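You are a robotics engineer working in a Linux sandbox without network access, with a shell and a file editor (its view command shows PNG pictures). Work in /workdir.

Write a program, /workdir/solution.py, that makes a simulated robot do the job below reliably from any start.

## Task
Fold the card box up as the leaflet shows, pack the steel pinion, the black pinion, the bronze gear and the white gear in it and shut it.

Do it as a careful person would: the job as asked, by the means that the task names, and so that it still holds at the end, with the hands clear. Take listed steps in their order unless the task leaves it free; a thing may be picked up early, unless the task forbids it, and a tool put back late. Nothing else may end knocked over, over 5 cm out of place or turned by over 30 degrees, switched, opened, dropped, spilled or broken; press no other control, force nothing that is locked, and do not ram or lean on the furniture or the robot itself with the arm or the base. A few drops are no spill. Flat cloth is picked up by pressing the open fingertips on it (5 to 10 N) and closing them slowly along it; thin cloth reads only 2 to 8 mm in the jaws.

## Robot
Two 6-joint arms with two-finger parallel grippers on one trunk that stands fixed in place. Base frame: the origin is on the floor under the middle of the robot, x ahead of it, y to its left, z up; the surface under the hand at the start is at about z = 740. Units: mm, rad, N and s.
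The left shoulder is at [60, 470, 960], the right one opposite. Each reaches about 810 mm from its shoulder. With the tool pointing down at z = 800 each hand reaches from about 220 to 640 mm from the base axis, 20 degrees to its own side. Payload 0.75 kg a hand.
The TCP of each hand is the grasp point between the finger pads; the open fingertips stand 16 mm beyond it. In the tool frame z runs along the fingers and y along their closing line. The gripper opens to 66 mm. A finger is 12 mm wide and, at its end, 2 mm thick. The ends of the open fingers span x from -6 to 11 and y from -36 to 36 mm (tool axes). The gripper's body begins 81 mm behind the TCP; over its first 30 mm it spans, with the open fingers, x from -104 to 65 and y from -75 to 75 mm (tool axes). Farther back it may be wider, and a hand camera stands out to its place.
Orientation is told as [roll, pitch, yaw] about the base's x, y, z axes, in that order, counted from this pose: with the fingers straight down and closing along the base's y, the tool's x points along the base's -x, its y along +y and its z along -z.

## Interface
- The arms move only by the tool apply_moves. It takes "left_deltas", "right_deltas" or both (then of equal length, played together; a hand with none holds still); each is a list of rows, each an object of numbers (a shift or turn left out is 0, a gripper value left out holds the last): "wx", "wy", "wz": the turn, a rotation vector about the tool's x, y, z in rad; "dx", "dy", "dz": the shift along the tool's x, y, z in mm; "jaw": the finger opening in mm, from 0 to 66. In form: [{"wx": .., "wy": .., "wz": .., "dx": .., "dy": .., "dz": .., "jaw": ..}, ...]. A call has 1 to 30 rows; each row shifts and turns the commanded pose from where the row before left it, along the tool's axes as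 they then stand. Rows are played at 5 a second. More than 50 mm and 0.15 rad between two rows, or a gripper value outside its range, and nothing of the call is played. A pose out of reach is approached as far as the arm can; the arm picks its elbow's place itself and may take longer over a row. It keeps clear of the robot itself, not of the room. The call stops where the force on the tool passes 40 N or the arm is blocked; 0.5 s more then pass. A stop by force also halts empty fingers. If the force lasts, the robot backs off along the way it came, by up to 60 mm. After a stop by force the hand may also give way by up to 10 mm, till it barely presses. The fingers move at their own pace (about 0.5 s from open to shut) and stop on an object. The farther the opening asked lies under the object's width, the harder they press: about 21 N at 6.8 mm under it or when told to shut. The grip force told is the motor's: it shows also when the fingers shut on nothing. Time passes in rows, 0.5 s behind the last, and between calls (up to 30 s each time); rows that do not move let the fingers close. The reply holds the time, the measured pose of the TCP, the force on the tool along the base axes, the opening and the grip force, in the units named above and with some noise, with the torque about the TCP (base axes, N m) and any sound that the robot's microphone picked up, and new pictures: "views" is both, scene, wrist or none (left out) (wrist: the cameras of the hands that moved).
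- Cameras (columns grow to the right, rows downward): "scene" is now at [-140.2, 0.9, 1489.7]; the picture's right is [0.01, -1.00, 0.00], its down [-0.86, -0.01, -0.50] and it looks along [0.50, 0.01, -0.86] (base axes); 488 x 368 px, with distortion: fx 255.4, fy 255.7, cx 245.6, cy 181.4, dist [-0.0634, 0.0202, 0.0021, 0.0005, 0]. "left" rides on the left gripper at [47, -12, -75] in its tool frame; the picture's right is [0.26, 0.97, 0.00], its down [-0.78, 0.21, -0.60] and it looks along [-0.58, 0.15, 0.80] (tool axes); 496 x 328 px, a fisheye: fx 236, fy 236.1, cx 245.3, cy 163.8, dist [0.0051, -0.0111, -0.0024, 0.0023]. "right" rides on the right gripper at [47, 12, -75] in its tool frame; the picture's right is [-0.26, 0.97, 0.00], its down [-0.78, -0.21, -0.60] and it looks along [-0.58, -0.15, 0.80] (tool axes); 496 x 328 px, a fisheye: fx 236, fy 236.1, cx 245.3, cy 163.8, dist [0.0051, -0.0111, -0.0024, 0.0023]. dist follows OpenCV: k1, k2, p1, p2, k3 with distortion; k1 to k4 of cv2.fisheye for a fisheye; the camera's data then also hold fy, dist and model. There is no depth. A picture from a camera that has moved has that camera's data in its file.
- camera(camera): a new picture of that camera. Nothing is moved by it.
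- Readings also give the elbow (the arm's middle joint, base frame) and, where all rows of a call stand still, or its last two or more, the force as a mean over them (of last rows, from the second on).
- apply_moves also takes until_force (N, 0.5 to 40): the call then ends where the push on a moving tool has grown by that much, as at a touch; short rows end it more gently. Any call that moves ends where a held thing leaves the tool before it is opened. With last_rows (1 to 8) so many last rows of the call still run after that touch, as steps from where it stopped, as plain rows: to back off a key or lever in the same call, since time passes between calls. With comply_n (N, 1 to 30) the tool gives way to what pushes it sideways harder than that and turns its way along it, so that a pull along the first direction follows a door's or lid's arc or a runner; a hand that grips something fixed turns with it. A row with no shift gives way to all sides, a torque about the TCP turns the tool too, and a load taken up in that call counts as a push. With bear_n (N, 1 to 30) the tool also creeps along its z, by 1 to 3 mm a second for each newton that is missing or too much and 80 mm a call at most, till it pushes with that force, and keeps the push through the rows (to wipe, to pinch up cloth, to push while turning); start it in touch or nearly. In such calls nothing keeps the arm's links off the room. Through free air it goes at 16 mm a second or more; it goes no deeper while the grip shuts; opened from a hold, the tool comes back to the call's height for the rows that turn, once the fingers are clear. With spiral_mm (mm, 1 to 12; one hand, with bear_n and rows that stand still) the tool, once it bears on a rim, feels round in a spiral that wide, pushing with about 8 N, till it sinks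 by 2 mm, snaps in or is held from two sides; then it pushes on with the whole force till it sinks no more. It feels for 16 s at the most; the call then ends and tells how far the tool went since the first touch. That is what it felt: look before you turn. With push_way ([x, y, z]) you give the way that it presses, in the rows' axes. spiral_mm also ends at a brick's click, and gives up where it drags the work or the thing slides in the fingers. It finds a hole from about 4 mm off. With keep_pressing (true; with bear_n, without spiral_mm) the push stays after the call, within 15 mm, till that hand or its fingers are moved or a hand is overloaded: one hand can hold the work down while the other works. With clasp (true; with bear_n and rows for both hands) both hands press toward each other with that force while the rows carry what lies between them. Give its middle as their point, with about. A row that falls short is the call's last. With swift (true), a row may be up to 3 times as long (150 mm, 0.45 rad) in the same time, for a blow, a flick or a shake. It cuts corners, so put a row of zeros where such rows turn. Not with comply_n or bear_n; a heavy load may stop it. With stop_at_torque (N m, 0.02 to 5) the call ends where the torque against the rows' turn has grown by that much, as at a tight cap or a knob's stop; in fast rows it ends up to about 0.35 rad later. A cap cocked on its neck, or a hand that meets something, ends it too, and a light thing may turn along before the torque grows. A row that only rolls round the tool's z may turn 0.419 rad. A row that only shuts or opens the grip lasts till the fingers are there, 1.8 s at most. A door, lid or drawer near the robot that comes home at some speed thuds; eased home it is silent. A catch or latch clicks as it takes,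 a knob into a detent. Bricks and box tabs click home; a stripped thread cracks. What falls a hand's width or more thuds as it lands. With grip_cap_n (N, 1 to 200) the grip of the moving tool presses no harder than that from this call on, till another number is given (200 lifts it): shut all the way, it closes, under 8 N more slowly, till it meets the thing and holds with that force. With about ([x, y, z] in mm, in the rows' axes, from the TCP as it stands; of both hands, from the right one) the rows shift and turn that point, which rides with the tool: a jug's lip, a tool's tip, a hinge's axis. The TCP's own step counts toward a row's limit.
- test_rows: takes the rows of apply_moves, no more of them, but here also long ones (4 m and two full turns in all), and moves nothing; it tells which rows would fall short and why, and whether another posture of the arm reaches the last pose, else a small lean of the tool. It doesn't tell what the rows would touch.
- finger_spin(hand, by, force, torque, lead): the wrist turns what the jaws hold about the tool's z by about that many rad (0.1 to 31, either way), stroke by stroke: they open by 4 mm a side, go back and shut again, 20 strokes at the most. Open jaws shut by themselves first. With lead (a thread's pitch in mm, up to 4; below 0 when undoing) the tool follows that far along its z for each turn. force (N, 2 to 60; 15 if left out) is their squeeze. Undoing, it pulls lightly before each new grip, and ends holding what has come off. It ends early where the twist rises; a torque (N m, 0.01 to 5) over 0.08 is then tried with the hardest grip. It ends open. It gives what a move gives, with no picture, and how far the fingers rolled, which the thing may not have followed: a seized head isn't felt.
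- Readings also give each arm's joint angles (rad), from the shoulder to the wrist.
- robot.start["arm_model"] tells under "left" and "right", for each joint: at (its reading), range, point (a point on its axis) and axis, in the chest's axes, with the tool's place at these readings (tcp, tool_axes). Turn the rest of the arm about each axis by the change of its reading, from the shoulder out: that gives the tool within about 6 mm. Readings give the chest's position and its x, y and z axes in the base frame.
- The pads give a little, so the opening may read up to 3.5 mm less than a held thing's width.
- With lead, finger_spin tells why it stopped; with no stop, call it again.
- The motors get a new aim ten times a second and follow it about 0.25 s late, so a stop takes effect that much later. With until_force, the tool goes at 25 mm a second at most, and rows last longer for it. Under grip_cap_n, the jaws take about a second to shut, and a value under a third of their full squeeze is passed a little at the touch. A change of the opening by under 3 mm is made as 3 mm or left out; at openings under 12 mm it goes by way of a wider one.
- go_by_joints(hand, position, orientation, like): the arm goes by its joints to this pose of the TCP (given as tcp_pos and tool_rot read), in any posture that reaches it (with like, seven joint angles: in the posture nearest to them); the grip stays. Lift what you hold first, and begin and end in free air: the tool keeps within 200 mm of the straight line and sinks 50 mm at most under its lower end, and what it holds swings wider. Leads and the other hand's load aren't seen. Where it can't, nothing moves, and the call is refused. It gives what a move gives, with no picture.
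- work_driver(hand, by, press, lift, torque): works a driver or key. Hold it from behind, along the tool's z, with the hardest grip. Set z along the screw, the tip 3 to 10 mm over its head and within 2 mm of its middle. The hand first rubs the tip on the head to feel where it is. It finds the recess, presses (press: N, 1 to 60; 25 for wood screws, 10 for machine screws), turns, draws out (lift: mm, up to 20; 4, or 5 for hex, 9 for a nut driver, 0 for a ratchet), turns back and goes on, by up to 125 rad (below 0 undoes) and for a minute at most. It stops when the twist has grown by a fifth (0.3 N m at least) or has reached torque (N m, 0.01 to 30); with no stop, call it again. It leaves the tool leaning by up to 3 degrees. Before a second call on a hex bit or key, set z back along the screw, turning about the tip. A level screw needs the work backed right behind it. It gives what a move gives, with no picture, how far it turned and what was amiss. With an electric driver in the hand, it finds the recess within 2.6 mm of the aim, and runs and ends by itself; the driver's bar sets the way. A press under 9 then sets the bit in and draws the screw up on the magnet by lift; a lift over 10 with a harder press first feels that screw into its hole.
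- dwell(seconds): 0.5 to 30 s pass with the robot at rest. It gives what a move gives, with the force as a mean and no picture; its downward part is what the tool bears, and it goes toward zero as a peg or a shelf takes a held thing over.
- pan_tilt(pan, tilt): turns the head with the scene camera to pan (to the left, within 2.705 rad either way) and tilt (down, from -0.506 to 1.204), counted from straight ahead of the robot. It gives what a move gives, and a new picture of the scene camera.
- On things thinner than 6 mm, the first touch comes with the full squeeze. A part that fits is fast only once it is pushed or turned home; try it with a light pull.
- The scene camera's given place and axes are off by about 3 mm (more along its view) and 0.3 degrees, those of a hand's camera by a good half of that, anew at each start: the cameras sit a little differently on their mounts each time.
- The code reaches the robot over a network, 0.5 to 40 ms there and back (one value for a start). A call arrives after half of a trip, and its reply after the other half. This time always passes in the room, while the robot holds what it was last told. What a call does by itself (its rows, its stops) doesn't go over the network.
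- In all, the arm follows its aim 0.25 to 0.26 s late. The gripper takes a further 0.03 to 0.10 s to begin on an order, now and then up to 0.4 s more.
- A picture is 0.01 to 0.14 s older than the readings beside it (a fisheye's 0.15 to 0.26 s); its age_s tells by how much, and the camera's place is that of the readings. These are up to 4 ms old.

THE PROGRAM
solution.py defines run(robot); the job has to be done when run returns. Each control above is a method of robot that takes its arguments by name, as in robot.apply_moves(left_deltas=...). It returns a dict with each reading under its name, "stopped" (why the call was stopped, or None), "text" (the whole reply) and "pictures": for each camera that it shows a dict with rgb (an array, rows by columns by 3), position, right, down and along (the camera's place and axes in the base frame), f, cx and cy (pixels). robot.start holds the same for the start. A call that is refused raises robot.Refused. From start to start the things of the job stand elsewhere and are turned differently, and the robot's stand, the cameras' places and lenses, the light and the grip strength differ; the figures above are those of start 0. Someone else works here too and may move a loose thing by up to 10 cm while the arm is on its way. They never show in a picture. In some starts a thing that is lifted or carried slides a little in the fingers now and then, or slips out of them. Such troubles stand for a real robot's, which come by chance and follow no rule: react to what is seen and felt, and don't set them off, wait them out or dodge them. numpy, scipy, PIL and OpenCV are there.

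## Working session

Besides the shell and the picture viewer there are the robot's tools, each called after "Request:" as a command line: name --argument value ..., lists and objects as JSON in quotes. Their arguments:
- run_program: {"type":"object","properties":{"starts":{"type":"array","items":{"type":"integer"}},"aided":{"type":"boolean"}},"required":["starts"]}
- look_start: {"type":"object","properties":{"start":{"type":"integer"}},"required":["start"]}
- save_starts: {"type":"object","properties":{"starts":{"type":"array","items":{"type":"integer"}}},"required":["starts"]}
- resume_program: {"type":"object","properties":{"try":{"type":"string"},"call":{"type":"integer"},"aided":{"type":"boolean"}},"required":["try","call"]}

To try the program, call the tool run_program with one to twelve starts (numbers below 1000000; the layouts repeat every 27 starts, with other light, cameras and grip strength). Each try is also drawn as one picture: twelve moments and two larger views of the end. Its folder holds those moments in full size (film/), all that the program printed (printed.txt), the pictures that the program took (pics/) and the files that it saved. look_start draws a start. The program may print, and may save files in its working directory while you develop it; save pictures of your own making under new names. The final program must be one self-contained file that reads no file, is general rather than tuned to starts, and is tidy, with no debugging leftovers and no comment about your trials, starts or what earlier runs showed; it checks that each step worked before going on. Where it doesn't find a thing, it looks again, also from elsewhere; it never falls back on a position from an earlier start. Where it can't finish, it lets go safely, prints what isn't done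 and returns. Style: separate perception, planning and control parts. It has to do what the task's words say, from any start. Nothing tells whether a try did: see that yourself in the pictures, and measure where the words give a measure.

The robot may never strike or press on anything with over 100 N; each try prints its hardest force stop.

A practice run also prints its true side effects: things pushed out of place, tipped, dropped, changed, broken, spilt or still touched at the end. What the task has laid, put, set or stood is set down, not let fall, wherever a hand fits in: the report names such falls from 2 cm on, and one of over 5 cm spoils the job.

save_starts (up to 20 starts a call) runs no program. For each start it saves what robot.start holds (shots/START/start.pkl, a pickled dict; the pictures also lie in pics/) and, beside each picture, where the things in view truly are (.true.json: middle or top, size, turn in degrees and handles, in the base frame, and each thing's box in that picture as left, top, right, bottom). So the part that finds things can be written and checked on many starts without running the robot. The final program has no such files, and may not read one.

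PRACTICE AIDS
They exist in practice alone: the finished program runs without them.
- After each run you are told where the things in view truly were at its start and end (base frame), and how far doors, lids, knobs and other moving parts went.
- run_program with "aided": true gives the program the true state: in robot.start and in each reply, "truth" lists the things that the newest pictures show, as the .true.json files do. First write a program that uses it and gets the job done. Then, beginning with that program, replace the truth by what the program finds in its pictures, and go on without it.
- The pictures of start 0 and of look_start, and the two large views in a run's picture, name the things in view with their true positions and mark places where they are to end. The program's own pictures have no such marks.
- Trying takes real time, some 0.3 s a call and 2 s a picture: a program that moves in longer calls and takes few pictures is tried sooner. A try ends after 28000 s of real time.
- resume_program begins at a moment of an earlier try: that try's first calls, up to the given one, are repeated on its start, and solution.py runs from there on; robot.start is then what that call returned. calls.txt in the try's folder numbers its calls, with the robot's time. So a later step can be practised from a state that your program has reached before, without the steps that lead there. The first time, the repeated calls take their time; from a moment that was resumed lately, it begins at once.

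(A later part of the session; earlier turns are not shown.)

```bash
cd /workdir && cat src/e_job.py
```

```text
# ----------------------------------------------------------------------------
# The job
# ----------------------------------------------------------------------------
class Job:
    """The leaflet's steps. Each begins and ends with the hands at home and is checked by a look."""

    def __init__(self, robot):
        self.rig = Rig(robot)
        self.box = None
        self.scene = None
        self.doing = "finding the box"

    def do(self):
        self.survey()
        self.fold()
        self.pack()
        self.attempt("shutting the lid", self.shut, self.is_shut)

    def fold(self):
        def over(name, least):
            return lambda: self.box.angles[name] > least

        for side in SIDES:
            self.attempt(f"folding the {side} side up", lambda: self.fold_side(side), over(f"{side} side", 76), 6)
        for end in ENDS:
            self.attempt(f"folding the {end} ears in", lambda: self.fold_ears(end), lambda: not self.open_ears(end))
        self.attempt("raising the front wall", self.raise_front, over("front", 28), 6)
        self.attempt("rolling the inner wall over", self.roll_front, over("inner", 70))
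        self.attempt("pressing the tabs home", self.seat_tabs, lambda: self.rig.clicks >= 2)
        self.attempt("raising the back wall", self.raise_back, over("back", 25))
        for side in SIDES:
            self.attempt(f"folding the {side} wing", lambda: self.fold_wing(side), over(f"{side} wing", 76))
        self.attempt("folding the flap", self.fold_flap, over("flap", 48))

    def attempt(self, name, action, done, tries=4):
        """Act and look until the step is done. An action marks the creases that it works on."""
        for _ in range(tries):
            self.doing = name
            if done():
                return
            self.unsure = {}
            try:
                action()
            except Failure as problem:
                print(f"{name}: {problem}")
            self.let_go()
            self.look(self.unsure)
        if not done():
            raise Failure("it did not work in several tries")

    # Looking

    def find_blank(self):
        """Look for the flat blank with the head, turning it if need be."""
        for pan, tilt in ((0, 0.95), (0.4, 0.95), (-0.4, 0.95)):
            self.rig.turn_head(pan, tilt)
            scene = self.rig.picture("scene")
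            box, agree = fit_box([scene], search_box(scene, Box((350, 0, 0)), range(-72, 73, 4)), ())
            if agree > 60:
                return scene, box
        raise Failure("the blank is not in sight")

    def survey(self):
        """Find the blank and calibrate arms and cameras on it."""
        rig = self.rig
        rig.go({hand: [home(hand)] for hand in HANDS})
        for _ in range(3):
            scene, box = self.find_blank()
            views = [scene]
            for hand in HANDS:
                for pose in survey_poses(hand, box):
                    rig.go({hand: [pose]}, 300)
                    views.append(rig.picture(hand))
                rig.go({hand: [home(hand)]}, 300)
            if distance(self.find_blank()[1].pose, box.pose)[0] > 3:
                continue
            self.box, mounts, flaws, agree = calibrate(views, box)
            if np.median(agree) > 60:
                rig.calibrate(mounts, flaws)
                return self.look()
        raise Failure("the pictures of the blank do not agree")

    def inspect(self, point):
        """A picture from straight over a point of the box, by the nearer hand."""
        target = apply(self.box.pose, point)
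        hand = gear_hand(target)
        self.rig.go({hand: [viewpoint(hand, target, attitude(0, -22), 300)]}, 300)
        view = self.rig.picture(hand)
        self.rig.go({hand: [home(hand)]}, 300)
        return view

    def look(self, unsure=None):
        """Update the box; `unsure` gives the angles hoped for at the creases just worked on."""
        unsure = unsure or {}
        self.scene = self.rig.picture("scene")
        expected = search_box(self.scene, self.box.folded(unsure), range(-24, 25, 3))
        self.box, agree = fit_box([self.scene], expected, unsure)
        if any("side" in name or "ear" in name for name in unsure):
            end = 1 if self.box.place[1] > 0 else -1
            views = [self.scene, self.inspect((0, 70 * end, 0))]
            self.box, agree = fit_box(views, Box(self.box.place, expected.angles), unsure)
        if agree < 30:
            raise Failure("the box is not to be seen as expected")

    def tip(self, hand, finger=None):
        """Where the fingertips' middle, or the tip on the side `finger`, is in the box frame."""
        arm = self.rig.arms[hand]
        pose = np.linalg.inv(self.box.pose) @ arm.pose
        across = 0.0 if finger is None else np.sign(pose[:3, 1] @ finger) * arm.jaw / 2
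        return apply(pose, (TIP_X, across, TIP))

    # Holding and moving the box

    def hold(self, hand, y, rotation, force):
        """Press the box's floor on the table with shut fingers."""
        rig, box = self.rig, self.box
        rig.go({hand: [at(box, (0, y - 40 * np.sign(rotation[1, 2]), 110), rotation, jaw=0),
                       at(box, (0, y, 60), rotation), at(box, (0, y, 16), rotation)]})
        rig.touch({hand: [at(box, (0, y, 7), rotation)]})
        rig.play({hand: [Step(push=-force * EZ)]}, 100)

    def let_go(self):
        """Ease off, open the fingers, back out and go home."""
        rig = self.rig
        for hand in sorted(HANDS, key=lambda hand: -rig.arms[hand].push[2]):
            arm = rig.arms[hand]
            if distance(arm.target, home(hand))[0] < 10:
                continue
            rig.play({hand: [Step(push=FREE, jaw=max(arm.jaw, arm.opening + 14))]}, rest=2)
            arm.resync()
            rise = max(30, TABLE + 120 - arm.target[2, 3])
            way = unit(EZ - arm.target[:3, 2])
            rig.go({hand: [frame(position=rise * way) @ arm.target, Step(home(hand), OPEN)]}, 300)

    def bring(self, name):
        """Slide the blank to a work place, with no gear in its way."""
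        for _ in range(5):
            self.clear_gears()
            shift, swing = distance(self.box.pose, Box(WORK[name]).pose)
            if shift < 12 and swing < 0.05:
                return
            self.drag(Box(WORK[name], self.box.angles))
            self.let_go()
            self.look()
        raise Failure("the blank does not slide into place")

    def drag(self, end):
        rig, start = self.rig, self.box
        spots = drag_spots(start, end)

        def over(box, hand, height):
            return drag_pose(box, hand, spots[hand], height)

        rig.go({hand: [Step(over(start, hand, 90), 0), over(start, hand, 16)] for hand in HANDS})
        rig.touch({hand: [over(start, hand, 6)] for hand in HANDS}, 7)
        paths = {hand: [] for hand in HANDS}
        for hand, path in paths.items():
            off = rig.arms[hand].target @ np.linalg.inv(over(start, hand, 0))
            for place in np.linspace(start.place, end.place, 7)[1:]:
                way = over(Box(place), hand, 0)[:3, 3] - over(start, hand, 0)[:3, 3]
                pull = 2.5 * way / max(np.linalg.norm(way), 5)
                path.append(Step(off @ over(Box(place), hand, 0), push=pull - 7 * EZ))
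        rig.play(paths, 70, rest=1, together=True)
        rig.play({hand: [Step(push=FREE), frame(position=30 * EZ) @ rig.arms[hand].target] for hand in HANDS})
        self.box = end

    # Gears

    def pick(self, hand, gear, lean):
        """Take a gear by its hub; gives how high the fingertips are over its underside."""
        rig, arm = self.rig, self.rig.arms[hand]
        rig.go({hand: [Step(gear_pose(hand, gear, 75, lean), OPEN)]})
        seen = [g for g in find_gears(rig.picture(hand), self.box) if np.linalg.norm(g - gear) < 20]
        if not seen:
            raise Failure("the gear is no longer there")
        rig.go({hand: [Step(gear_pose(hand, seen[0], 35, lean), 56), gear_pose(hand, seen[0], 16, lean)]}, 120, 1.5)
        rig.play({hand: [Step(jaw=29)]}, rest=1)
        rig.touch({hand: [gear_pose(hand, seen[0], DISC + 1, lean)]}, 4)
        rig.play({hand: [Step(jaw=0, push=-2 * EZ)]}, rest=3)
        self.check_grip(hand)
        arm.settle()
        return seen[0]

    def check_grip(self, hand):
        if not 14 < self.rig.arms[hand].opening < 54:
            raise Failure("no gear is in the fingers")

    def carry(self, hand, lean, way, floor=0.0):
        """Carry the gear through (point, height of its underside) and set it down at the end."""
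        rig, spot = self.rig, way[-1][0]
        path = [Step(gear_pose(hand, point, DISC + height, lean), push=FREE) for point, height in way]
        rig.go({hand: path + [gear_pose(hand, spot, DISC + floor + 7, lean)]}, 150, 2)
        self.check_grip(hand)
        rig.touch({hand: [gear_pose(hand, spot, DISC + floor + 1, lean)]}, 5)
        rig.play({hand: [Step(jaw=rig.arms[hand].opening + 12, push=FREE)]}, rest=3)
        rig.go({hand: [gear_pose(hand, spot, 95, lean)]}, 150)

    def park(self, gear):
        hand = gear_hand(gear)
        lean = gear_lean(hand, gear)
        if lean is None:
            raise Failure("a gear is out of reach")
        spot = parking_spot(hand, lean, bare_spots(self.scene, 44), swept_area(self.box))
        gear = self.pick(hand, gear, lean)
        self.carry(hand, lean, [(gear, 26), (spot, 26)])

    def clear_gears(self):
        """Set aside the gears that lie in the card's way."""
        def in_the_way():
            area = swept_area(self.box)
            gears = [gear for gear in find_gears(self.scene, self.box) if area.query(gear)[0] < 44
                     or abs(gear[1]) < 300]
            return sorted(gears, key=lambda gear: -abs(gear[1]))

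        doing, unsure = self.doing, self.unsure
        self.attempt("setting the gears aside", lambda: self.park(in_the_way()[0]), lambda: not in_the_way(), 12)
        self.doing, self.unsure = doing, unsure

    def sort_gears(self, views):
        """The gears seen in the box, in its frame, and those outside, in the base frame."""
        inside, outside = [], []
        for view in views:
            for gear in find_gears(view, self.box):
                local = apply(np.linalg.inv(self.box.pose), (*gear, TABLE))[:2]
                group, point = (inside, local) if np.abs(local).max() < 80 else (outside, gear)
                if all(np.linalg.norm(point - other) > 25 for other in group):
                    group.append(point)
        return inside, outside

    def pack(self):
        self.packed = []
        self.attempt("packing the gears", self.pack_one, lambda: len(self.packed) >= 4, 14)

    def pack_one(self):
        outside = self.sort_gears([self.scene])[1]
        if not outside:
            raise Failure("no gear is in sight")
        gear = min(outside, key=lambda gear: abs(gear[1]))
        hand = gear_hand(gear)
        if gear_lean(hand, gear) != PACK_LEAN:
            return self.park(gear)
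        slot = next(slot for slot in SLOTS[hand] if slot not in self.packed)
        spot, gate = (apply(self.box.pose, (x, y, 0))[:2] for x, y in (slot, (150, min(slot[1], 0))))
        gear = self.pick(hand, gear, PACK_LEAN)
        lane = [(vec(535, y), 26) for y in (gear[1] - 50 * side_of(hand), gate[1] + 60 * side_of(hand))]
        self.carry(hand, PACK_LEAN, [(gear, 26), *lane, (gate, 26), (gate, 68), (spot, 68)], CARD)
        self.packed.append(slot)

    # Leaflet steps 2 and 3: side walls and ears

    def pry(self, hinge, out, width, rotation, upto, aside=FREE, room=3):
        """Raise a flat panel by friction on its edge until it keeps a gap, then set the right
        fingertip down before that gap. The left fingers rest on the floor and first slide the
        card against the fingertip. Gives where the panel's hinge has been felt to be."""
        rig, box, holder = self.rig, self.box, self.rig.arms["left"]

        def finger(point, push=None):
            return at(box, point, rotation, out, OPEN, push)

        def on_edge(rise, down=0.0):
            angle = np.degrees(np.arcsin(rise / width))
            along, way = swung(out, angle)
            return finger(hinge + (width - 1.5) * along, min(angle / 5, 5) * way - 13 * along - down * EZ)

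        foot = hinge + (width + 6) * out
        rig.go({"right": [finger(foot + 70 * EZ), finger(foot + 15 * EZ)]}, 200, 2)
        rig.touch({"right": [finger(foot + 6 * EZ)]}, 10)
        way = box.pose[:3, :3] @ out
        rig.play({"left": [Step(frame(position=11 * way) @ holder.target, push=4 * way - 7 * EZ)]}, 30, rest=1)
        holder.settle()
        hinge = self.tip("right", out) - width * out
        rig.play({"right": [on_edge(0, 10)], "left": [Step(push=9 * way - 25 * EZ)]}, 50, rest=1)
        for rise in (2, 5, 9, 13, *np.arange(15, width - 3, 2.0)):
            rig.play({"right": [on_edge(rise)]}, 20)
            reach = self.tip("right", out) - hinge
            if np.hypot(reach @ out, reach[2]) < width - 15:
                raise Failure("the finger slipped off the edge")
            if reach[2] > width * np.sin(np.radians(upto)):
                break
        rig.wait(6)
        top = self.tip("right", out)
        hinge = top - np.sqrt(width ** 2 - reach[2] ** 2) * out - reach[2] * EZ
        foot = hinge + (width + room) * out
        rig.play({"right": [finger(top, FREE), finger(foot + reach[2] * EZ)], "left": [Step(push=-22 * EZ)]}, 60)
        holder.settle()
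        rig.touch({"right": [finger(foot + aside + 9 * EZ), finger(foot + aside + 3 * EZ)]}, 5)
        return hinge + aside

    def fold_side(self, side):
        """Pry a side wall up and sweep it far past upright, as the crease springs back."""
        self.bring(side)
        rig, box, out = self.rig, self.box, SIDES[side] * EX
        rotation, lean = PRYING[side]
        self.unsure = {f"{side} side": 85, f"{side} front ear": -10, f"{side} back ear": -10}

        def finger(angle, radius, push=FREE, jaw=OPEN):
            return at(box, hinge + radius * swung(out, angle)[0], rotation, out, jaw, push)

        def pressing(angle, lift, thrust):
            along, way = swung(out, angle)
            return lift * way - thrust * along

        rig.go({"right": [at(box, 60 * out + (0, -130, 100), rotation)]})
        self.hold("left", 16, leaning("left", lean), 7)
        hinge = self.pry(81.5 * out - 12 * EY, out, 53.5, rotation, 18, -18 * EY)
        scoop = [finger(a, 52, pressing(a, min(a / 4, 5), 12)) for a in (0, 1, 2, 3, 5, 8, 12, 16, 20, 25, 30)]
        rig.play({"right": scoop, "left": [Step(push=6 * box.pose[:3, :3] @ out - 25 * EZ)]}, 40, rest=1)
        sweep = [finger(a - 2, np.interp(a, (30, 80), (52, 42)),
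                        pressing(a, np.interp(a, (130, 148), (5, 16)), np.interp(a, (30, 70), (12, 0))),
                        np.interp(a, (50, 90), (OPEN, 26))) for a in (*range(40, 141, 10), 148)]
        rig.play({"right": sweep, "left": [Step(push=-25 * EZ)]}, 70, rest=1)
        rig.wait(6)
        back = [finger(a, 44, FREE, np.interp(a, (80, 125), (50, 26))) for a in (135, 120, 105, 90, 78)]
        rig.play({"right": back + [finger(82, 87, jaw=50)]})

    def open_ears(self, end):
        return [side for side in SIDES if self.box.angles[f"{side} {end} ear"] < 72]

    def twist(self, hand, grip, start, most, rest):
        """With the open fingers astride a panel, grip it, bend it from `start` to `most`, let
        the crease set, ease it back to where it will rest and open the fingers."""
        rig = self.rig
        rig.play({hand: [Step(jaw=0)]}, rest=3)
        rig.play({hand: [grip(a, 0, 4) for a in np.linspace(start, most, 15)[1:]]}, rest=1)
        rig.wait(6)
        rig.play({hand: [grip(a, 0, 0) for a in np.linspace(most, rest, 5)[1:]]}, 200)
        rig.play({hand: [grip(rest, 26, 0)]}, rest=1)

    def fold_ears(self, end):
        self.bring(end)
        rig, box, away = self.rig, self.box, ENDS[end]
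        hand, holder = HANDS[::away]
        self.unsure = {f"{side} {end} ear": 87 for side in SIDES}
        self.hold(holder, -40 * away, leaning(holder, 26), 26)
        for side in self.open_ears(end):
            def grip(angle, jaw, force=0.0, high=30):
                return ear_grip(box, side, end, angle, jaw, high, force)

            start = box.angles[f"{side} {end} ear"]
            rig.go({hand: [at(box, (30 * SIDES[side], 140 * away, 100), attitude(0))]})
            rig.go({hand: [grip(start, 44, high=90), grip(start, 44)]}, 200, 2)
            self.twist(hand, grip, start, 146, 88)
            rig.play({hand: [grip(88, 26, high=90)]})

    # Leaflet steps 4 and 5: front wall and inner wall

    def raise_front(self):
        self.bring("back")
        rig, box, out = self.rig, self.box, -EY
        self.unsure = {"front": 45, "rim": 8, "inner": 8}

        def finger(angle, radius, lean, jaw=40):
            return at(box, hinge + radius * swung(out, angle)[0], attitude(0, -10, lean), out, jaw, FREE)

        self.hold("left", 20, leaning("left", 26), 7)
        hinge = self.pry(138 * out, out, 55, attitude(15, -13, 10), 36, room=16) - 56.5 * out
        rig.play({"right": [finger(3, 128, 12, OPEN), finger(1.5, 126, 35)]}, 120)
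        rig.play({"right": [finger(a, r, 35) for a, r in ((1, 106), (5, 98), (14, 92), (25, 88))]}, 40, rest=1)
        rig.play({"right": [finger(a, 86, np.interp(a, (40, 100), (35, 24))) for a in range(35, 106, 10)]}, 80, rest=1)
        rig.wait(5)
        rig.play({"right": [finger(a, 86, 24) for a in (90, 75, 60)] + [finger(68, 135, 20)]}, 120)

    def roll_front(self):
        """Roll the inner wall over the ears with one finger and draw it against them."""
        rig, box = self.rig, self.box
        self.unsure = {"front": 90, "rim": 72, "inner": 105}
        front, bend = box.angles["front"], box.angles["rim"] + box.angles["inner"]

        def fingers(*poses):
            return [roll_finger(box, *pose) for pose in poses]

        self.hold("left", 20, leaning("left", 26), 27)
        rig.go({"right": fingers((front, bend, 90, 22, 0, 0, 15), (front, bend, 28, 22, 0, 0, 15))}, 200)
        rig.play({"right": fingers(
            (front + 7, bend + 8, 28, 22, 0), (70, bend + 13, 28, 22, 3), (88, bend + 17, 28, 24, 5),
            (92, max(48, bend + 20), 28, 26, 8), (92, max(62, bend + 22), 28, 26, 8), (88, 76, 28, 26, 8), (84, 90, 28, 24, 8),
            (83, 104, 28, 22, 8), (85, 118, 28, 20, 9, 2), (88, 132, 28, 16, 9, 4), (90, 142, 32, 16, 8, 5),
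            (90, 144, 38, 16, 6, 5), (90, 144, 49, 10, 5, 5))}, 50, rest=1)
        rig.arms["right"].resync()
        _, y, z = self.tip("right", EY)
        for drawn, force, lift in ((4, 12, 2), (8, 20, 4), (12, 26, 4), (17, 28, 4), (22, 28, 4), (24, 28, 0)):
            finger = at(box, (0, y - drawn, z), attitude(0, -5, max(-3, 8 - drawn)), EY, OPEN, (0, -force, lift))
            brace = box.pose[:3, :3] @ (0, min(force - 8, 15), -27)
            rig.play({"right": [finger], "left": [Step(push=brace)]}, 50, rest=1)
        rig.play({"right": fingers((90, 180, 44, -3, 0), (90, 160, 44, 5, 0), (90, 140, 44, 16, 0)),
                  "left": [Step(push=-20 * EZ)]}, 30, rest=1)
        rig.play({"right": [at(box, point, attitude(0, -5, 20), EY, OPEN) for point in ((0, -30, 70), (0, -50, 120))]})

    def seat_tabs(self):
        """Press on the wall top until the tabs click into their slots."""
        rig, box, rotation = self.rig, self.box, attitude(-90, -5, -8)
        rig.go({"right": [at(box, (0, -78, 100), rotation, jaw=20), at(box, (0, -78, 66), rotation)]}, within=2)
        rig.touch({"right": [at(box, (0, -78, 60), rotation)]})
        for force in (12, 18, 24, 30):
            rig.play({"right": [Step(push=-force * EZ)]}, 40, rest=2)
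        self.box = box.folded({"rim": 84, "inner": 96})

    # Leaflet steps 6 and 7: back wall, wings and flap

    def raise_back(self):
        """Tip the tray by its front wall so that the lid leaves the table, and lift the lid."""
        rig, box, rotation = self.rig, self.box, attitude(0, -5)
        rig.go({"right": [at(box, (0, -78, 100), rotation, jaw=40), at(box, (0, -78, 30), rotation)]}, within=2)
        rig.play({"right": [Step(jaw=0)]}, rest=3)
        grip = np.linalg.inv(box.pose) @ rig.arms["right"].target
        self.box = box = Box(WORK["lid"], box.angles)
        self.unsure = {"back": 40, "lid": 8, "flap": 0}

        def tipped(angle):
            edge, swing = vec(0, -83, 0), turn(EX * np.radians(angle))
            return box.pose @ frame(swing, edge - swing @ edge) @ grip

        def under(y, z):
            return at(box, (0, y, z), attitude(0, -10, -35), EY, OPEN)

        rig.play({"right": [tipped(0)]}, 60)
        rig.go({"left": [under(350, 90), under(350, 10)]}, within=2)
        rig.play({"right": [tipped(5), tipped(10)]}, 50, rest=2)
        rig.play({"left": [under(305, 10)]}, 80, rest=1)
        rig.play({"right": [tipped(5), Step(tipped(0), push=-15 * EZ)]}, 50, rest=1)
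        way = [lid_carry(box, back, min(0.7 * back, 18)) for back in (6, 10, 15, 22, *range(30, 91, 10))]
        rig.play({"left": way + [lid_carry(box, 90, 22)]}, 120, rest=1)
        rig.wait(6)
        rig.play({"left": [lid_carry(box, *angles) for angles in ((80, 18), (65, 12), (52, 8))]}, 120, rest=1)
        rig.go({"left": [frame(position=70 * EZ) @ rig.arms["left"].target]})

    def fold_wing(self, side):
        rig, box = self.rig, self.box
        self.unsure = {f"{side} wing": 85, "flap": -10}
        start = box.angles[f"{side} wing"]
        self.hold("right", 10, leaning("right", 26), 28)
        rig.go({"left": [wing_grip(box, side, start, 50, 215), wing_grip(box, side, start, 50)]}, 200, 3)
        self.twist("left", lambda angle, jaw, _: wing_grip(box, side, angle, jaw), start, 150, 86)
        rig.play({"left": [wing_grip(box, side, 86, 26, 215)]})

    def fold_flap(self):
        rig, box = self.rig, self.box
        self.unsure = {"flap": 61, "back": box.angles["back"], "lid": box.angles["lid"]}
        start = box.angles["flap"]
        self.hold("right", 10, leaning("right", 26), 28)
        rig.go({"left": [flap_grip(box, start + 15, 50, 85), flap_grip(box, start, 50)]}, 200, 3)
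        self.twist("left", lambda angle, jaw, _: flap_grip(box, angle, jaw), start, 110, 64)
        rig.play({"left": [flap_grip(box, 64, 30, 85), at(box, (0, 300, 240), attitude(0, -5, -30))]})

    # Leaflet step 8: the lid

    def is_shut(self):
        angles = self.box.angles
        return angles["back"] > 82 and angles["back"] + angles["lid"] > 176 and angles["flap"] > 70

    def shut(self):
        rig, box = self.rig, self.box
        back, lid, flap = (box.angles[name] for name in ("back", "lid", "flap"))
        self.unsure = {"back": 89, "lid": 91, "flap": 87}

        def stop(y, z):
            return at(box, (0, y, z), attitude(0, -5, 45), EY, 0, FREE)

        rig.go({"right": [stop(-115, 80), stop(-95, 42), stop(-83, 42)],
                "left": [behind_lid(box, back, lid, 70, 45), behind_lid(box, back, lid, 40, 12)]}, 200, 2)
        rig.play({"left": [behind_lid(box, *way) for way in np.linspace((back, lid, 40), (88, lid + 12, 44), 5)]},
                 70, rest=1)
        for angle in np.linspace(max(lid + 13, 40), 64, 4):
            rig.play({"left": [over_hinge(box, angle)], "right": [Step(push=7 * EY)]}, 40, rest=1)
        rig.play({"left": [Step(push=FREE)], "right": [Step(push=FREE), stop(-125, 70)]}, 100)
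        rig.go({"right": [at(box, (0, -120, 170), attitude(0, -5, 10)), over_flap(box, 63, flap, 25),
                          over_flap(box, 63, flap, 6)]}, 200, 3)
        rig.play({"right": [over_flap(box, 64, 65)]}, 40, rest=1)
        rig.play({"right": [over_flap(box, 64, angle, push=6 * EY) for angle in (80, 95, 108, 118)]}, 40, rest=2)
        rig.play({"right": [over_flap(box, *angles, push=6 * EY) for angles in ((72, 118), (78, 114))]}, 40, rest=2)
        rig.play({"right": [on_lid(box, 78, 22, 56), on_lid(box, 78, 4, 56), on_lid(box, 79, 4, 10),
                            on_lid(box, 91, 4, 10)]}, 40, rest=2)
        rig.wait(6)
        rig.go({"left": [frame(position=(0, 60, 50)) @ rig.arms["left"].target]})


def run(robot):
    job = Job(robot)
    try:
        job.do()
        print("The box is folded, packed and shut.")
    except (Failure, robot.Refused) as problem:
        print(f"Not done: {job.doing} and all that follows it ({problem}).")
        job.let_go()
```

```bash
cd /workdir && cat dev/dbg.py && echo ------- && cat dev/dry.py && echo ------- && cat dev/design.py && echo ------ && cat dev/s1.py && ls runs | tail -8 && ls runs/054_start0 && nproc
```

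```text
# ---- dev helpers
import pickle, json, os, time
np.set_printoptions(precision=1, suppress=True, linewidth=200)
TRUE_NAMES={'front':'front wall','rim':'wall top','inner':'inner wall','back':'back wall','lid':'lid','flap':'lid flap','far side':'right side','near side':'left side','far wing':'right lid wing','near wing':'left lid wing','far back ear':'right back ear','near back ear':'left back ear','far front ear':'right front ear','near front ear':'left front ear'}
SHORT={'front':'Fr','rim':'Rim','inner':'In','back':'Bk','lid':'Lid','flap':'Fl','far side':'fS','near side':'nS','far wing':'fW','near wing':'nW','far back ear':'fB','near back ear':'nB','far front ear':'fF','near front ear':'nF'}
STRICT=True
HIDE=set()
class Spy:
    """counts calls and keeps the truth"""
    def __init__(s, robot, n=0):
        s.r=robot; s.n=n; s.start=robot.start; s.Refused=robot.Refused; s.truth={}; s.fresh=set(); s.note(robot.start)
    def note(s, r):
        if 'truth' in r:
            s.fresh=set()
            for t in r['truth']: s.truth[t['name']]=t; s.fresh.add(t['name'])
    def __getattr__(s, name):
        f=getattr(s.r,name)
        def g(**k):
            r=f(**k); s.n+=1; s.note(r)
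            if name!='camera':
                extra=[l for l in r['text'].split('\n') if not l.startswith(('t:','left_','right_','chest','head','left joints','right joints','truth'))]
                extra=[l for l in extra if not l.startswith('stops so far')]
                if extra: print('   [call %d]'%s.n, ' | '.join(extra)[:300])
                if STRICT and 'out of reach' in r['text']: raise SystemError('out of reach')
            return r
        return g
    def angles(s):
        return {k:s.truth['card box '+v]['now'] for k,v in TRUE_NAMES.items() if 'card box '+v in s.truth}
    def place(s):
        t=s.truth['card box']; c=np.array(t['centre'][:2]); yaw=np.radians(t['yaw'])
        A=[(0,0)];B=[c]
        for n,p in (('front wall',(0,-81.5)),('back wall',(0,81.5)),('left side',(-81.5,0)),('right side',(81.5,0))):
            if 'card box '+n in s.fresh: A.append(p); B.append(s.truth['card box '+n]['pivot'][:2])
        if len(A)>2:
            A=np.array(A,float);B=np.array(B,float);a,b=A-A.mean(0),B-B.mean(0); yaw=np.arctan2((a[:,0]*b[:,1]-a[:,1]*b[:,0]).sum(),(a*b).sum())
            c=B.mean(0)-turn(EZ*yaw)[:2,:2]@A.mean(0)
        return vec(*c,yaw)
    def line(s):
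        if 'card box' not in s.truth: return ''
        t=s.truth['card box']; p=s.place()
        return 'box(%.0f,%.0f,%.0f|%.1f t%s) '%(p[0],p[1],t['centre'][2],np.degrees(p[2]),t.get('tilt'))+' '.join('%s%s=%.0f'%('' if 'card box '+TRUE_NAMES[k] in s.fresh else '~',SHORT[k],v) for k,v in s.angles().items() if abs(v)>=1 and k not in HIDE)
def save_state(rig, name, **more):
    pickle.dump(dict(n=rig.robot.n, arms={h:dict(a.__dict__) for h,a in rig.arms.items()}, truth=rig.robot.truth, **more), open('state_%s.pkl'%name,'wb'))
    print('== state',name,'at call',rig.robot.n)
def load_state(robot):
    import base64
    st=pickle.loads(base64.b64decode(STATE))
    spy=Spy(robot,st['n']); spy.truth={**st['truth'],**spy.truth}; rig=Rig(spy)
    for h,a in rig.arms.items(): a.__dict__.update(st['arms'][h])
    return rig,st
def tell(rig, label, box=None, hands=HANDS, across=0):
    o=''
    for h in hands:
        a=rig.arms[h]; inv=np.linalg.inv(box.pose) if box is not None else np.eye(4)
        t=apply(inv@a.pose,(TIP_X,across,TIP)); g=apply(inv@a.target,(TIP_X,across,TIP))
        o+=' %s tip%s err%s F%s j%.0f'%(h[0].upper(),t,t-g,a.force.round(),a.opening)
    print('#%d'%rig.robot.n,label,o,rig.robot.line())

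def cal0(rig):
    rig.arms['right'].zero=vec(2.76,-0.28,0.45,-7.08,-2.3,-8.82)/100; rig.arms['left'].zero=vec(-0.03,1.44,-2.6,-3.41,4.43,2.43)/100
def tbox(rig): return Box(rig.robot.place(), rig.robot.angles())

def hand_cloud(jaw):
    P=[]
    def box(x0,x1,y0,y1,z0,z1,s=8):
        g=[np.linspace(a,b,max(2,int(abs(b-a)/s)+1)) for a,b in((x0,x1),(y0,y1),(z0,z1))]
        G=np.stack(np.meshgrid(*g,indexing='ij'),-1); m=np.zeros(G.shape[:3],bool); m[[0,-1]]=1; m[:,[0,-1]]=1; m[:,:,[0,-1]]=1; P.append(G[m])
    for z in np.linspace(16,-75,24):
        x0=np.interp(-z,[-16,52],[0,-30]); x1=np.interp(-z,[-16,52],[9,28]); yi=np.interp(-z,[-16,55],[0,5]); yo=np.interp(-z,[-16,30,55],[2,21,25])
        for s in (1,-1): box(x0,x1,s*(jaw/2+yi),s*(jaw/2+yo),z,z,6)
    box(-30,20,-76,76,-75,-125); box(-104,-45,-25,25,-88,-132); box(38,62,-25,25,-71,-92); box(-35,35,-35,35,-125,-230); box(-70,-30,-20,20,-110,-140)
    return np.vstack(P)
def hand_gap(A,ja,Bp,jb):
    from scipy.spatial import cKDTree
    return cKDTree(apply(A,hand_cloud(ja))).query(apply(Bp,hand_cloud(jb)))[0].min()
DRY=False
class TrueFolder(Folder):
    def note(s,label,hand=None,finger=None):
        o=''
        if hand:
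            a=s.rig.arms[hand]; e=s.box.pose[:3,:3].T@(apply(a.pose,EZ*TIP)-apply(a.target,EZ*TIP)); o='%s%s e%s F%s j%.0f'%(hand[0].upper(),s.tip(hand,finger).round(),e.round(),a.force.round(),a.opening)
        print('#%d'%s.rig.robot.n,label,o.replace('. ',' ').replace('.]',']'),s.rig.robot.line())
    def look(s,angles=None,place=None):
        s.rig.picture('scene'); s.box=tbox(s.rig)
    def mark(s,name): save_state(s.rig,name)
def run(robot):
    if STATE: rig,st=load_state(robot)
    else: rig=Rig(Spy(robot)); cal0(rig)
    F=TrueFolder(rig); F.box=tbox(rig)
    try: script(F)
    finally:
        for n in ('scene','left','right'): rig.picture(n)
        F.note('end'); F.mark('end')
-------
# offline kinematic dry run: python3 dev/dry.py dev/eX.py  (experiment defines script(F))
import sys,glob,pickle
exec(''.join(open(f).read() for f in sorted(glob.glob('/workdir/src/*.py')))); exec(open('/workdir/dev/dbg.py').read())
from scipy.spatial import cKDTree
DRY=True; STATE=None
def arm_cloud(h,q,jaw):
    T=forward(h,q); C=hand_cloud(round(jaw/4)*4); P=apply(T,C); w=T[:3,3]-200*T[:3,2]
    r=turn(EZ*-side_of(h)*q[0])@turn(EY*q[1]); e=shoulder(h)+r@vec(59.5,0,300)
    u=unit(e-w); a=unit(np.cross(u,EZ)); b=np.cross(u,a)
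    F=np.array([w+u*s+32*(a*np.cos(t)+b*np.sin(t)) for s in np.arange(0,300,15) for t in np.arange(8)*np.pi/4])
    return np.vstack([P,F]),np.r_[C[:,2],np.full(len(F),-300)]
import functools; hand_cloud=functools.lru_cache(None)(hand_cloud)
def panel_gap(box,P):
    out={}; Fr=box.panel_frames()
    for n,(_,_,_,o) in PANELS.items():
        L=apply(np.linalg.inv(box.pose@Fr[n]),P); o=np.array(o); lo,hi=np.r_[o.min(0),0],np.r_[o.max(0),CARD]
        out[n]=np.linalg.norm(np.maximum(0,np.maximum(lo-L,L-hi)),axis=1)
    return out
class DryRig(Rig):
    def __init__(s):
        super().__init__(type('R',(),dict(start=pickle.load(open('/workdir/shots/0/start.pkl','rb')),n=0))()); s.log=[]; s.time=0
        for a in s.arms.values():
            def aim_for(q,push,a=a,f=a.aim_for):
                r=f(q,push); a.q=q.copy(); a.opening=a.jaw; a.trace=getattr(a,'trace',[])+[(q.copy(),a.jaw)]; return r
            a.aim_for=aim_for
    def _send(s,rows,options):
        n=max(len(getattr(s.arms[h],'trace',[])) for h in rows); s.time+=len(next(iter(rows.values())))/5+0.6
        for k in range(n): s.log.append({h:(a.trace[k] if h in rows else (a.q,a.jaw)) for h,a in s.arms.items()})
        for a in s.arms.values(): a.trace=[]
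        s.reply=dict(stopped=None,text=''); return True
    def wait(s,t): s.time+=t
    def picture(s,n): return None
class DryFolder(Folder):
    def note(s,label,*a):
        rig=s.rig; hh=pl=tb=999; reach=0; near={}; q4=[9,0]; roll=0
        for row in rig.log:
            C={h:arm_cloud(h,*row[h]) for h in HANDS}
            hh=min(hh,cKDTree(C['left'][0]).query(C['right'][0],distance_upper_bound=100)[0].min())
            for h,(P,z) in C.items():
                pl=min(pl,np.maximum(P[:,0]-165,P[:,2]-845).min()); tb=min(tb,P[z<-30,2].min()-740); q=row[h][0]
                T=forward(h,q); reach=max(reach,np.linalg.norm(T[:3,3]-200*T[:3,2]-shoulder(h))); q4=[min(q4[0],q[4]),max(q4[1],q[4])]; roll=max(roll,abs(q[3]),abs(q[5]))
                for n,d in panel_gap(s.box,P).items():
                    for part,m in (('tip',z>-20),('body',z<=-20)):
                        if d[m].min()<(6 if part=='tip' else 12): k=h[0]+part+':'+SHORT.get(n,n); near[k]=min(near.get(k,99),d[m].min())
        if rig.log: print('%-10s t%3.0f hands %3.0f plate %3.0f table %3.0f reach %3.0f q4 %.1f-%.1f roll %.1f'%(label,rig.time,min(hh,100),pl,tb,reach,*q4,roll),' '.join('%s=%.0f'%kv for kv in near.items()))
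        rig.log=[]
    def look(s,angles=None,place=None):
        s.box=Box(s.box.place if place is None else place,{**s.box.angles,**(angles or {})})
    def mark(s,name): pass
exec(open(sys.argv[1]).read())
F=DryFolder(DryRig()); F.box=Box((365,0,0)); script(F)
-------
import sys,glob,pickle,functools
exec(''.join(open(f).read() for f in sorted(glob.glob('/workdir/src/*.py')))); exec(open('/workdir/dev/dbg.py').read())
from scipy.spatial import cKDTree
hand_cloud=functools.lru_cache(None)(hand_cloud)
@functools.lru_cache(None)
def tree(j): return cKDTree(hand_cloud(j))
def gap(A,ja,B,jb): return min(80,tree(ja).query(apply(np.linalg.inv(A)@B,hand_cloud(jb)[::2]),distance_upper_bound=80)[0].min())
def stats(h,T,j):
    q=inverse(h,T); C=hand_cloud(j); P=apply(T,C)
    return dict(plate=np.maximum(P[:,0]-165,P[:,2]-845).min(),table=P[C[:,2]<-30,2].min()-740,reach=np.linalg.norm(T[:3,3]-200*T[:3,2]-shoulder(h)),q4=q[4],roll=max(abs(q[3]),abs(q[5])))
def boxgap(box,T,j,skip=(),zmax=-20):
    C=hand_cloud(j); P=apply(T,C[C[:,2]<=zmax]); Fr=box.panel_frames(); m=99
    for n,(_,_,_,o) in PANELS.items():
        if n in skip: continue
        L=apply(np.linalg.inv(box.pose@Fr[n]),P); o=np.array(o); lo,hi=np.r_[o.min(0),0],np.r_[o.max(0),CARD]
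        m=min(m,np.linalg.norm(np.maximum(0,np.maximum(lo-L,L-hi)),axis=1).min())
    return m
def summary(moments):
    """moments: list of {hand:(T,jaw)}"""
    S=[stats(h,*m[h]) for m in moments for h in m if h in HANDS]
    o=dict(gap=min([gap(*m['left'],*m['right']) for m in moments if 'left' in m and 'right' in m]+[80]),plate=min(s['plate'] for s in S),table=min(s['table'] for s in S),reach=max(s['reach'] for s in S),q4=min(s['q4'] for s in S),q4max=max(s['q4'] for s in S),roll=max(s['roll'] for s in S))
    o['box']=min([boxgap(m['box'],*m[h]) for m in moments if 'box' in m for h in m if h in HANDS]+[40])
    o['score']=min((o['gap']-10)/20,(o['plate']-5)/15,(o['table']-15)/15,(590-o['reach'])/25,(o['q4']-0.25)/0.25,(2.1-o['q4max'])/0.15,(3.0-o['roll'])/0.3,(o['box']-3)/8)
    return o
def show(o): return ' '.join('%s %.2f'%kv if abs(kv[1])<4 else '%s %.0f'%kv for kv in o.items())
def search(f,lo,hi,n=500,step=None,seed=0):
    rng=np.random.default_rng(seed); lo,hi=np.array(lo,float),np.array(hi,float); best=None
    for i in range(n):
        x=lo+(hi-lo)*rng.random(len(lo)) if i<n//3 else np.clip(best[0]+(hi-lo)*rng.normal(size=len(lo))*rng.choice([0.03,0.1,0.2])*(rng.random(len(lo))<0.5),lo,hi)
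        o=summary(f(*x))
        if best is None or o['score']>best[1]['score']: best=(x,o)
    return best[0].round(),show(best[1])
------
def viewpoint(hand,target,rotation,far):
    s=side_of(hand)
    pose=frame(rotation, target-rotation@(vec(47,-12*s,-75)+far*unit((-0.58,0.15*s,0.8))))
    while np.linalg.norm(apply(pose,-200*EZ)-shoulder(hand))>555: pose[1,3]+=5*s
    return pose
def home(hand): return tip_pose((310,450*side_of(hand),TABLE+170),attitude(0))
SURVEY=[(0,-20,0,280,0),(0,-20,30,240,60),(45,-15,-10,250,0),(90,5,-15,260,0),(130,10,-5,260,-40),(90,-15,15,300,60),(0,10,10,290,0),(-45,-10,15,240,0),(-90,0,26,230,0),(-115,5,15,250,40),(-70,-15,5,270,-30),(0,-5,45,240,0)]
def script(F):
    rig=F.rig; out=[]
    if not DRY:
        rig.take(rig.robot.pan_tilt(pan=0.0,tilt=0.95))
        for a in rig.arms.values(): a.zero=np.zeros(6)
    rig.go({h:[home(h)] for h in HANDS}); F.note('home')
    scene=rig.picture('scene')
    box=F.box if DRY else search_box(scene,Box((350,0,0)),np.arange(-180,180,4))
    mid=apply(box.pose,(0,60,0)); mid[0]=max(mid[0],340)
    for h in HANDS:
        s=side_of(h)
        for hd,lx,ly,far,dy in SURVEY:
            T=viewpoint(h,mid+vec(0,s*(dy+20),0),attitude(-s*hd,lx,-s*ly),far)
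            try: rig.go({h:[T]},300); 
            except Failure as e: print(hd,e); continue
            if DRY: F.note('%s%d %d'%(h[0],hd,apply(T,EZ*TIP)[2]-740))
            else: rig.wait(0.5); out.append(rig.picture(h)); out[-1].key=(hd,lx,ly)
        rig.go({h:[home(h)]},300)
    if DRY: return
    s2=rig.picture('scene')
    pickle.dump(dict(views=[{k:v for k,v in o.__dict__.items() if k not in('hue','warmth','kind','colour')} for o in [scene,s2]+out],box=box.place,truth=rig.robot.truth,true=rig.robot.place(),gains=rig.gains),open('survey.pkl','wb'))
050_start0
051_start0
052_start0
053_start0
054_start0
054_start13
054_start17
054_start2
calls.txt
film
film.png
pics
printed.txt
solution.py
state_end.pkl
survey.pkl
2
```

```bash
cd /workdir && cat dev/d_plan_old.py
```

```text
# ----------------------------------------------------------------------------
# Planning: tool paths in the box frame
# ----------------------------------------------------------------------------
SIDES = {"near": -1, "far": 1}
FREE = np.zeros(3)
EAR_LEAN = {"near": 8, "far": 5}


def at(box, point, rotation, finger=None, jaw=None, push=None):
    """A step with the fingertips' middle, or the tip on the side `finger`, at a point."""
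    across = 0.0 if finger is None else np.sign(rotation[:, 1] @ finger) * jaw / 2
    force = None if push is None else box.pose[:3, :3] @ np.asarray(push, float)
    return Step(box.pose @ tip_pose(point, rotation, across), jaw, force)


def swung(out, degrees):
    """Direction of a panel that lay along `out` and is raised, and the way that it moves."""
    a = np.radians(degrees)
    return out * np.cos(a) + EZ * np.sin(a), EZ * np.cos(a) - out * np.sin(a)


def leaning(hand, lean, lean_x=0.0):
    """Fingers closing along x and pointing away from the hand's own side, its bulk outward."""
    s = side_of(hand)
    return attitude(90 * s, lean_x, -lean * s)


class Folder:
    def __init__(self, rig):
        self.rig = rig
        self.box = None

    def tip(self, hand, finger=None):
        arm = self.rig.arms[hand]
        pose = np.linalg.inv(self.box.pose) @ arm.pose
        across = 0.0 if finger is None else np.sign(pose[:3, 1] @ finger) * arm.jaw / 2
        return apply(pose, (TIP_X, across, TIP))

    def hold(self, hand, x, y, rotation, force, high=70):
        rig, box = self.rig, self.box
        rig.go({hand: [at(box, (x, y, high), rotation, jaw=0), at(box, (x, y, 16), rotation)]})
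        rig.touch({hand: [at(box, (x, y, 7), rotation)]})
        rig.play({hand: [Step(push=-force * EZ)]}, 100)

    def release(self, hand, rise=80):
        arm = self.rig.arms[hand]
        lifted = frame(position=EZ * rise) @ arm.target
        self.rig.play({hand: [Step(push=FREE), lifted]}, 150)

    def drag(self, place, spots):
        """Slide the box to a place under the fingertips of both hands."""
        rig, start = self.rig, self.box
        rotations = {hand: leaning(hand, 15, -10) for hand in spots}

        def over(box, hand, z):
            return tip_pose(apply(box.pose, (*spots[hand], z)), rotations[hand])

        rig.go({hand: [Step(over(start, hand, 90), 0), over(start, hand, 16)] for hand in spots})
        rig.touch({hand: [over(start, hand, 6)] for hand in spots}, 7)
        paths = {}
        for hand in spots:
            slip = rig.arms[hand].target @ np.linalg.inv(over(start, hand, 0))
            paths[hand] = []
            for share in np.arange(1, 7) / 6:
                box = Box(start.place + share * (place - start.place))
                way = over(box, hand, 0)[:3, 3] - over(start, hand, 0)[:3, 3]
                pull = 2.5 * way / max(np.linalg.norm(way), 5)
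                paths[hand].append(Step(slip @ over(box, hand, 0), push=pull - 7 * EZ))
        rig.play(paths, 70, rest=1, together=True)
        rig.play({hand: [Step(push=FREE), frame(position=75 * EZ) @ rig.arms[hand].target] for hand in spots})
        self.box = Box(place, start.angles)

    def pry(self, hand, holder, hinge, out, width, rotation, upto, aside=FREE, room=3):
        """Raise a flat panel by friction on its edge until it keeps a gap, then set the
        fingertip down in front of that gap. The holder's fingers rest on the floor."""
        rig, box = self.rig, self.box
        other = rig.arms[holder]

        def finger(point, push=None):
            return at(box, point, rotation, out, OPEN, push)

        def on_edge(rise, down=0.0):
            angle = np.degrees(np.arcsin(rise / width))
            along, way = swung(out, angle)
            return finger(hinge + (width - 1.5) * along, min(angle / 5, 5) * way - 13 * along - down * EZ)

        foot = hinge + (width + 6) * out
        rig.go({hand: [finger(foot + 70 * EZ), finger(foot + 15 * EZ)]}, within=2)
        rig.touch({hand: [finger(foot + 6 * EZ)]}, 10)
        way = box.pose[:3, :3] @ out
        rig.play({holder: [Step(frame(position=11 * way) @ other.target, push=4 * way - 7 * EZ)]}, 30, rest=1)
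        other.goal = other.q.copy()
        hinge = self.tip(hand, out) - width * out
        rig.play({hand: [on_edge(0, 10)], holder: [Step(push=9 * way - 25 * EZ)]}, 50, rest=1)
        for rise in (2, 5, 9, 13, *np.arange(15, width - 3, 2.0)):
            rig.play({hand: [on_edge(rise)]}, 20)
            reach = self.tip(hand, out) - hinge
            if np.hypot(reach @ out, reach[2]) < width - 15:
                raise Failure("the finger slipped off the edge")
            if reach[2] > width * np.sin(np.radians(upto)):
                break
        self.note("lifted", hand, out)
        rig.wait(6)
        top = self.tip(hand, out)
        hinge = top - np.sqrt(width ** 2 - reach[2] ** 2) * out - reach[2] * EZ
        foot = hinge + (width + room) * out
        rig.play({hand: [finger(top, FREE), finger(foot + reach[2] * EZ)], holder: [Step(push=-22 * EZ)]}, 60)
        other.goal = other.q.copy()
        rig.touch({hand: [finger(foot + aside + 9 * EZ), finger(foot + aside + 3 * EZ)]}, 5)
        return hinge + aside

    def fold_side(self, name, rotation):
        rig, out = self.rig, EX * SIDES[name]
        hinge = self.pry("right", "left", 81.5 * out - 12 * EY, out, 53.5, rotation, 18, -18 * EY)

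        def finger(angle, radius, push=FREE, jaw=OPEN):
            return at(self.box, hinge + radius * swung(out, angle)[0], rotation, out, jaw, push)

        scoop = [finger(a, 52, min(a / 4, 5) * swung(out, a)[1] - 12 * swung(out, a)[0])
                 for a in (0, 1, 2, 3, 5, 8, 12, 16, 20, 25, 30)]
        rig.play({"right": scoop, "left": [Step(push=self.box.pose[:3, :3] @ out * 6 - 25 * EZ)]}, 40, rest=1)
        self.note("scooped", "right", out)
        sweep = []
        for a in (*range(40, 141, 10), 148):
            along, way = swung(out, a)
            push = np.interp(a, (130, 148), (5, 16)) * way - np.interp(a, (30, 70), (12, 0)) * along
            sweep.append(finger(a - 2, np.interp(a, (30, 80), (52, 42)), push, np.interp(a, (50, 90), (OPEN, 26))))
        rig.play({"right": sweep, "left": [Step(push=-25 * EZ)]}, 70, rest=1)
        self.note("swept", "right", out)
        reach = self.tip("right", out) - hinge
        print("angle", np.degrees(np.arctan2(reach[2], reach @ out)) + 2, hinge)
        rig.wait(6)
        self.note("held", "right", out)
        back = [finger(a, 44, FREE, np.interp(a, (80, 125), (50, 26))) for a in (135, 120, 105, 90, 78)]
        rig.play({"right": back + [finger(82, 87, jaw=50)]}, 150)
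        self.note("left", "right", out)

    def fold_ear(self, name, end, upto=146):
        rig, box, out = self.rig, self.box, EX * SIDES[name]
        hand = "left" if end > 0 else "right"
        hinge = 81.5 * out + 78.2 * end * EY + 1.5 * EZ
        lean = np.radians(EAR_LEAN[name])

        def grip(angle, jaw, high=30, force=0.0):
            up, inward = swung(out, np.interp(angle, (0, 45), (box.angles[name + " side"], 86)))

            def toward(degrees):
                return end * EY * np.cos(np.radians(degrees)) + inward * np.sin(np.radians(degrees))

            along = toward(max(angle, 10))
            z = along * np.sin(lean) - up * np.cos(lean)
            x = (along * np.cos(lean) + up * np.sin(lean)) * SIDES[name]
            return at(box, hinge + high * up + 45 * toward(angle), np.array([x, np.cross(z, x), z]).T,
                      jaw=jaw, push=force * toward(angle + 90))

        start = box.angles[f"{name} {'back' if end > 0 else 'front'} ear"]
        rig.go({hand: [grip(start, 44, 90), grip(start, 44)]}, within=2)
        rig.play({hand: [Step(jaw=0)]}, rest=3)
        for a0, a1 in ((start, 45), (45, upto)):
            rig.play({hand: [grip(a, 0, force=4) for a in np.linspace(a0, a1, 9)[1:]]}, 150, rest=1)
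        rig.wait(6)
        self.note("held", hand)
        rig.play({hand: [grip(a, 0) for a in np.linspace(upto, 88, 5)[1:]]}, 200)
        rig.play({hand: [grip(88, 24), grip(88, 24), grip(88, 24, 90)]}, 150)
        self.note("left", hand)

    def raise_front(self):
        rig, out = self.rig, -EY
        hinge = self.pry("right", "left", 138 * out, out, 55, attitude(15, -13, 10), 36, room=16)
        hinge = hinge - 56.5 * out

        def finger(angle, radius, lean, jaw=40):
            return at(self.box, hinge + radius * swung(out, angle)[0], attitude(0, -10, lean), out, jaw, FREE)

        rig.play({"right": [finger(3, 128, 12, OPEN), finger(1.5, 126, 35)]}, 120)
        self.note("ready", "right", out)
        rig.play({"right": [finger(1, 106, 35), finger(5, 98, 35), finger(14, 92, 35), finger(25, 88, 35)]}, 40, rest=1)
        self.note("scooped", "right", out)
        rig.play({"right": [finger(a, 86, np.interp(a, (40, 100), (35, 24))) for a in range(35, 106, 10)]}, 80, rest=1)
        self.note("raised", "right", out)
        rig.wait(5)
        rig.play({"right": [finger(a, 86, 24) for a in (90, 75, 60)] + [finger(68, 135, 20)]}, 120)
        self.note("left", "right", out)

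    def roll_front(self):
        rig, box = self.rig, self.box

        def fingers(front, bend, radius, lean, force, back=0.0):
            """The leading tip on the inner wall, the other finger behind the front wall."""
            wall = box.folded({"front": front, "rim": bend / 2, "inner": bend / 2}).panel_frames()["inner"]
            point = apply(wall, (0, -141.4 - radius, -back))
            behind = np.interp(bend, (100, 130), (-110, -82))
            jaw = min(OPEN, (point[1] - behind) / np.cos(np.radians(lean))) if bend > 95 else OPEN
            return at(box, point, attitude(0, -5, lean), EY, jaw, force * wall[:3, 2] * (1, bend < 125, 1))

        rig.go({"right": [fingers(45, 15, 90, 22, 0, 15), fingers(45, 15, 27, 22, 0, 15)]})
        for poses in (((52, 23, 27, 22, 0), (70, 28, 27, 22, 3), (88, 32, 27, 24, 5), (92, 48, 27, 26, 8), (92, 62, 27, 26, 8)),
                      ((88, 76, 27, 26, 8), (83, 90, 27, 24, 8), (81, 104, 27, 22, 8)),
                      ((83, 118, 27, 21, 9), (87, 132, 27, 20, 9)),
                      ((90, 144, 30, 14, 12), (90, 154, 34, 8, 12)),
                      ((90, 164, 38, 3, 12), (90, 172, 41, 0, 12)),
                      ((90, 180, 44, 0, 12),)):
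            rig.play({"right": [fingers(*pose) for pose in poses]}, 50, rest=1)
            self.note("rolled", "right", EY)
            if poses[0][1] == 118:
                rig.play({"left": [Step(push=FREE), at(box, (0, 45, 65), leaning("left", 26)),
                                   at(box, (0, 120, 100), leaning("left", 26))]})
        rig.play({"right": [Step(jaw=0)]}, 50, rest=3)
        self.note("pinched", "right", EY)

    def note(self, *args):
        pass
```

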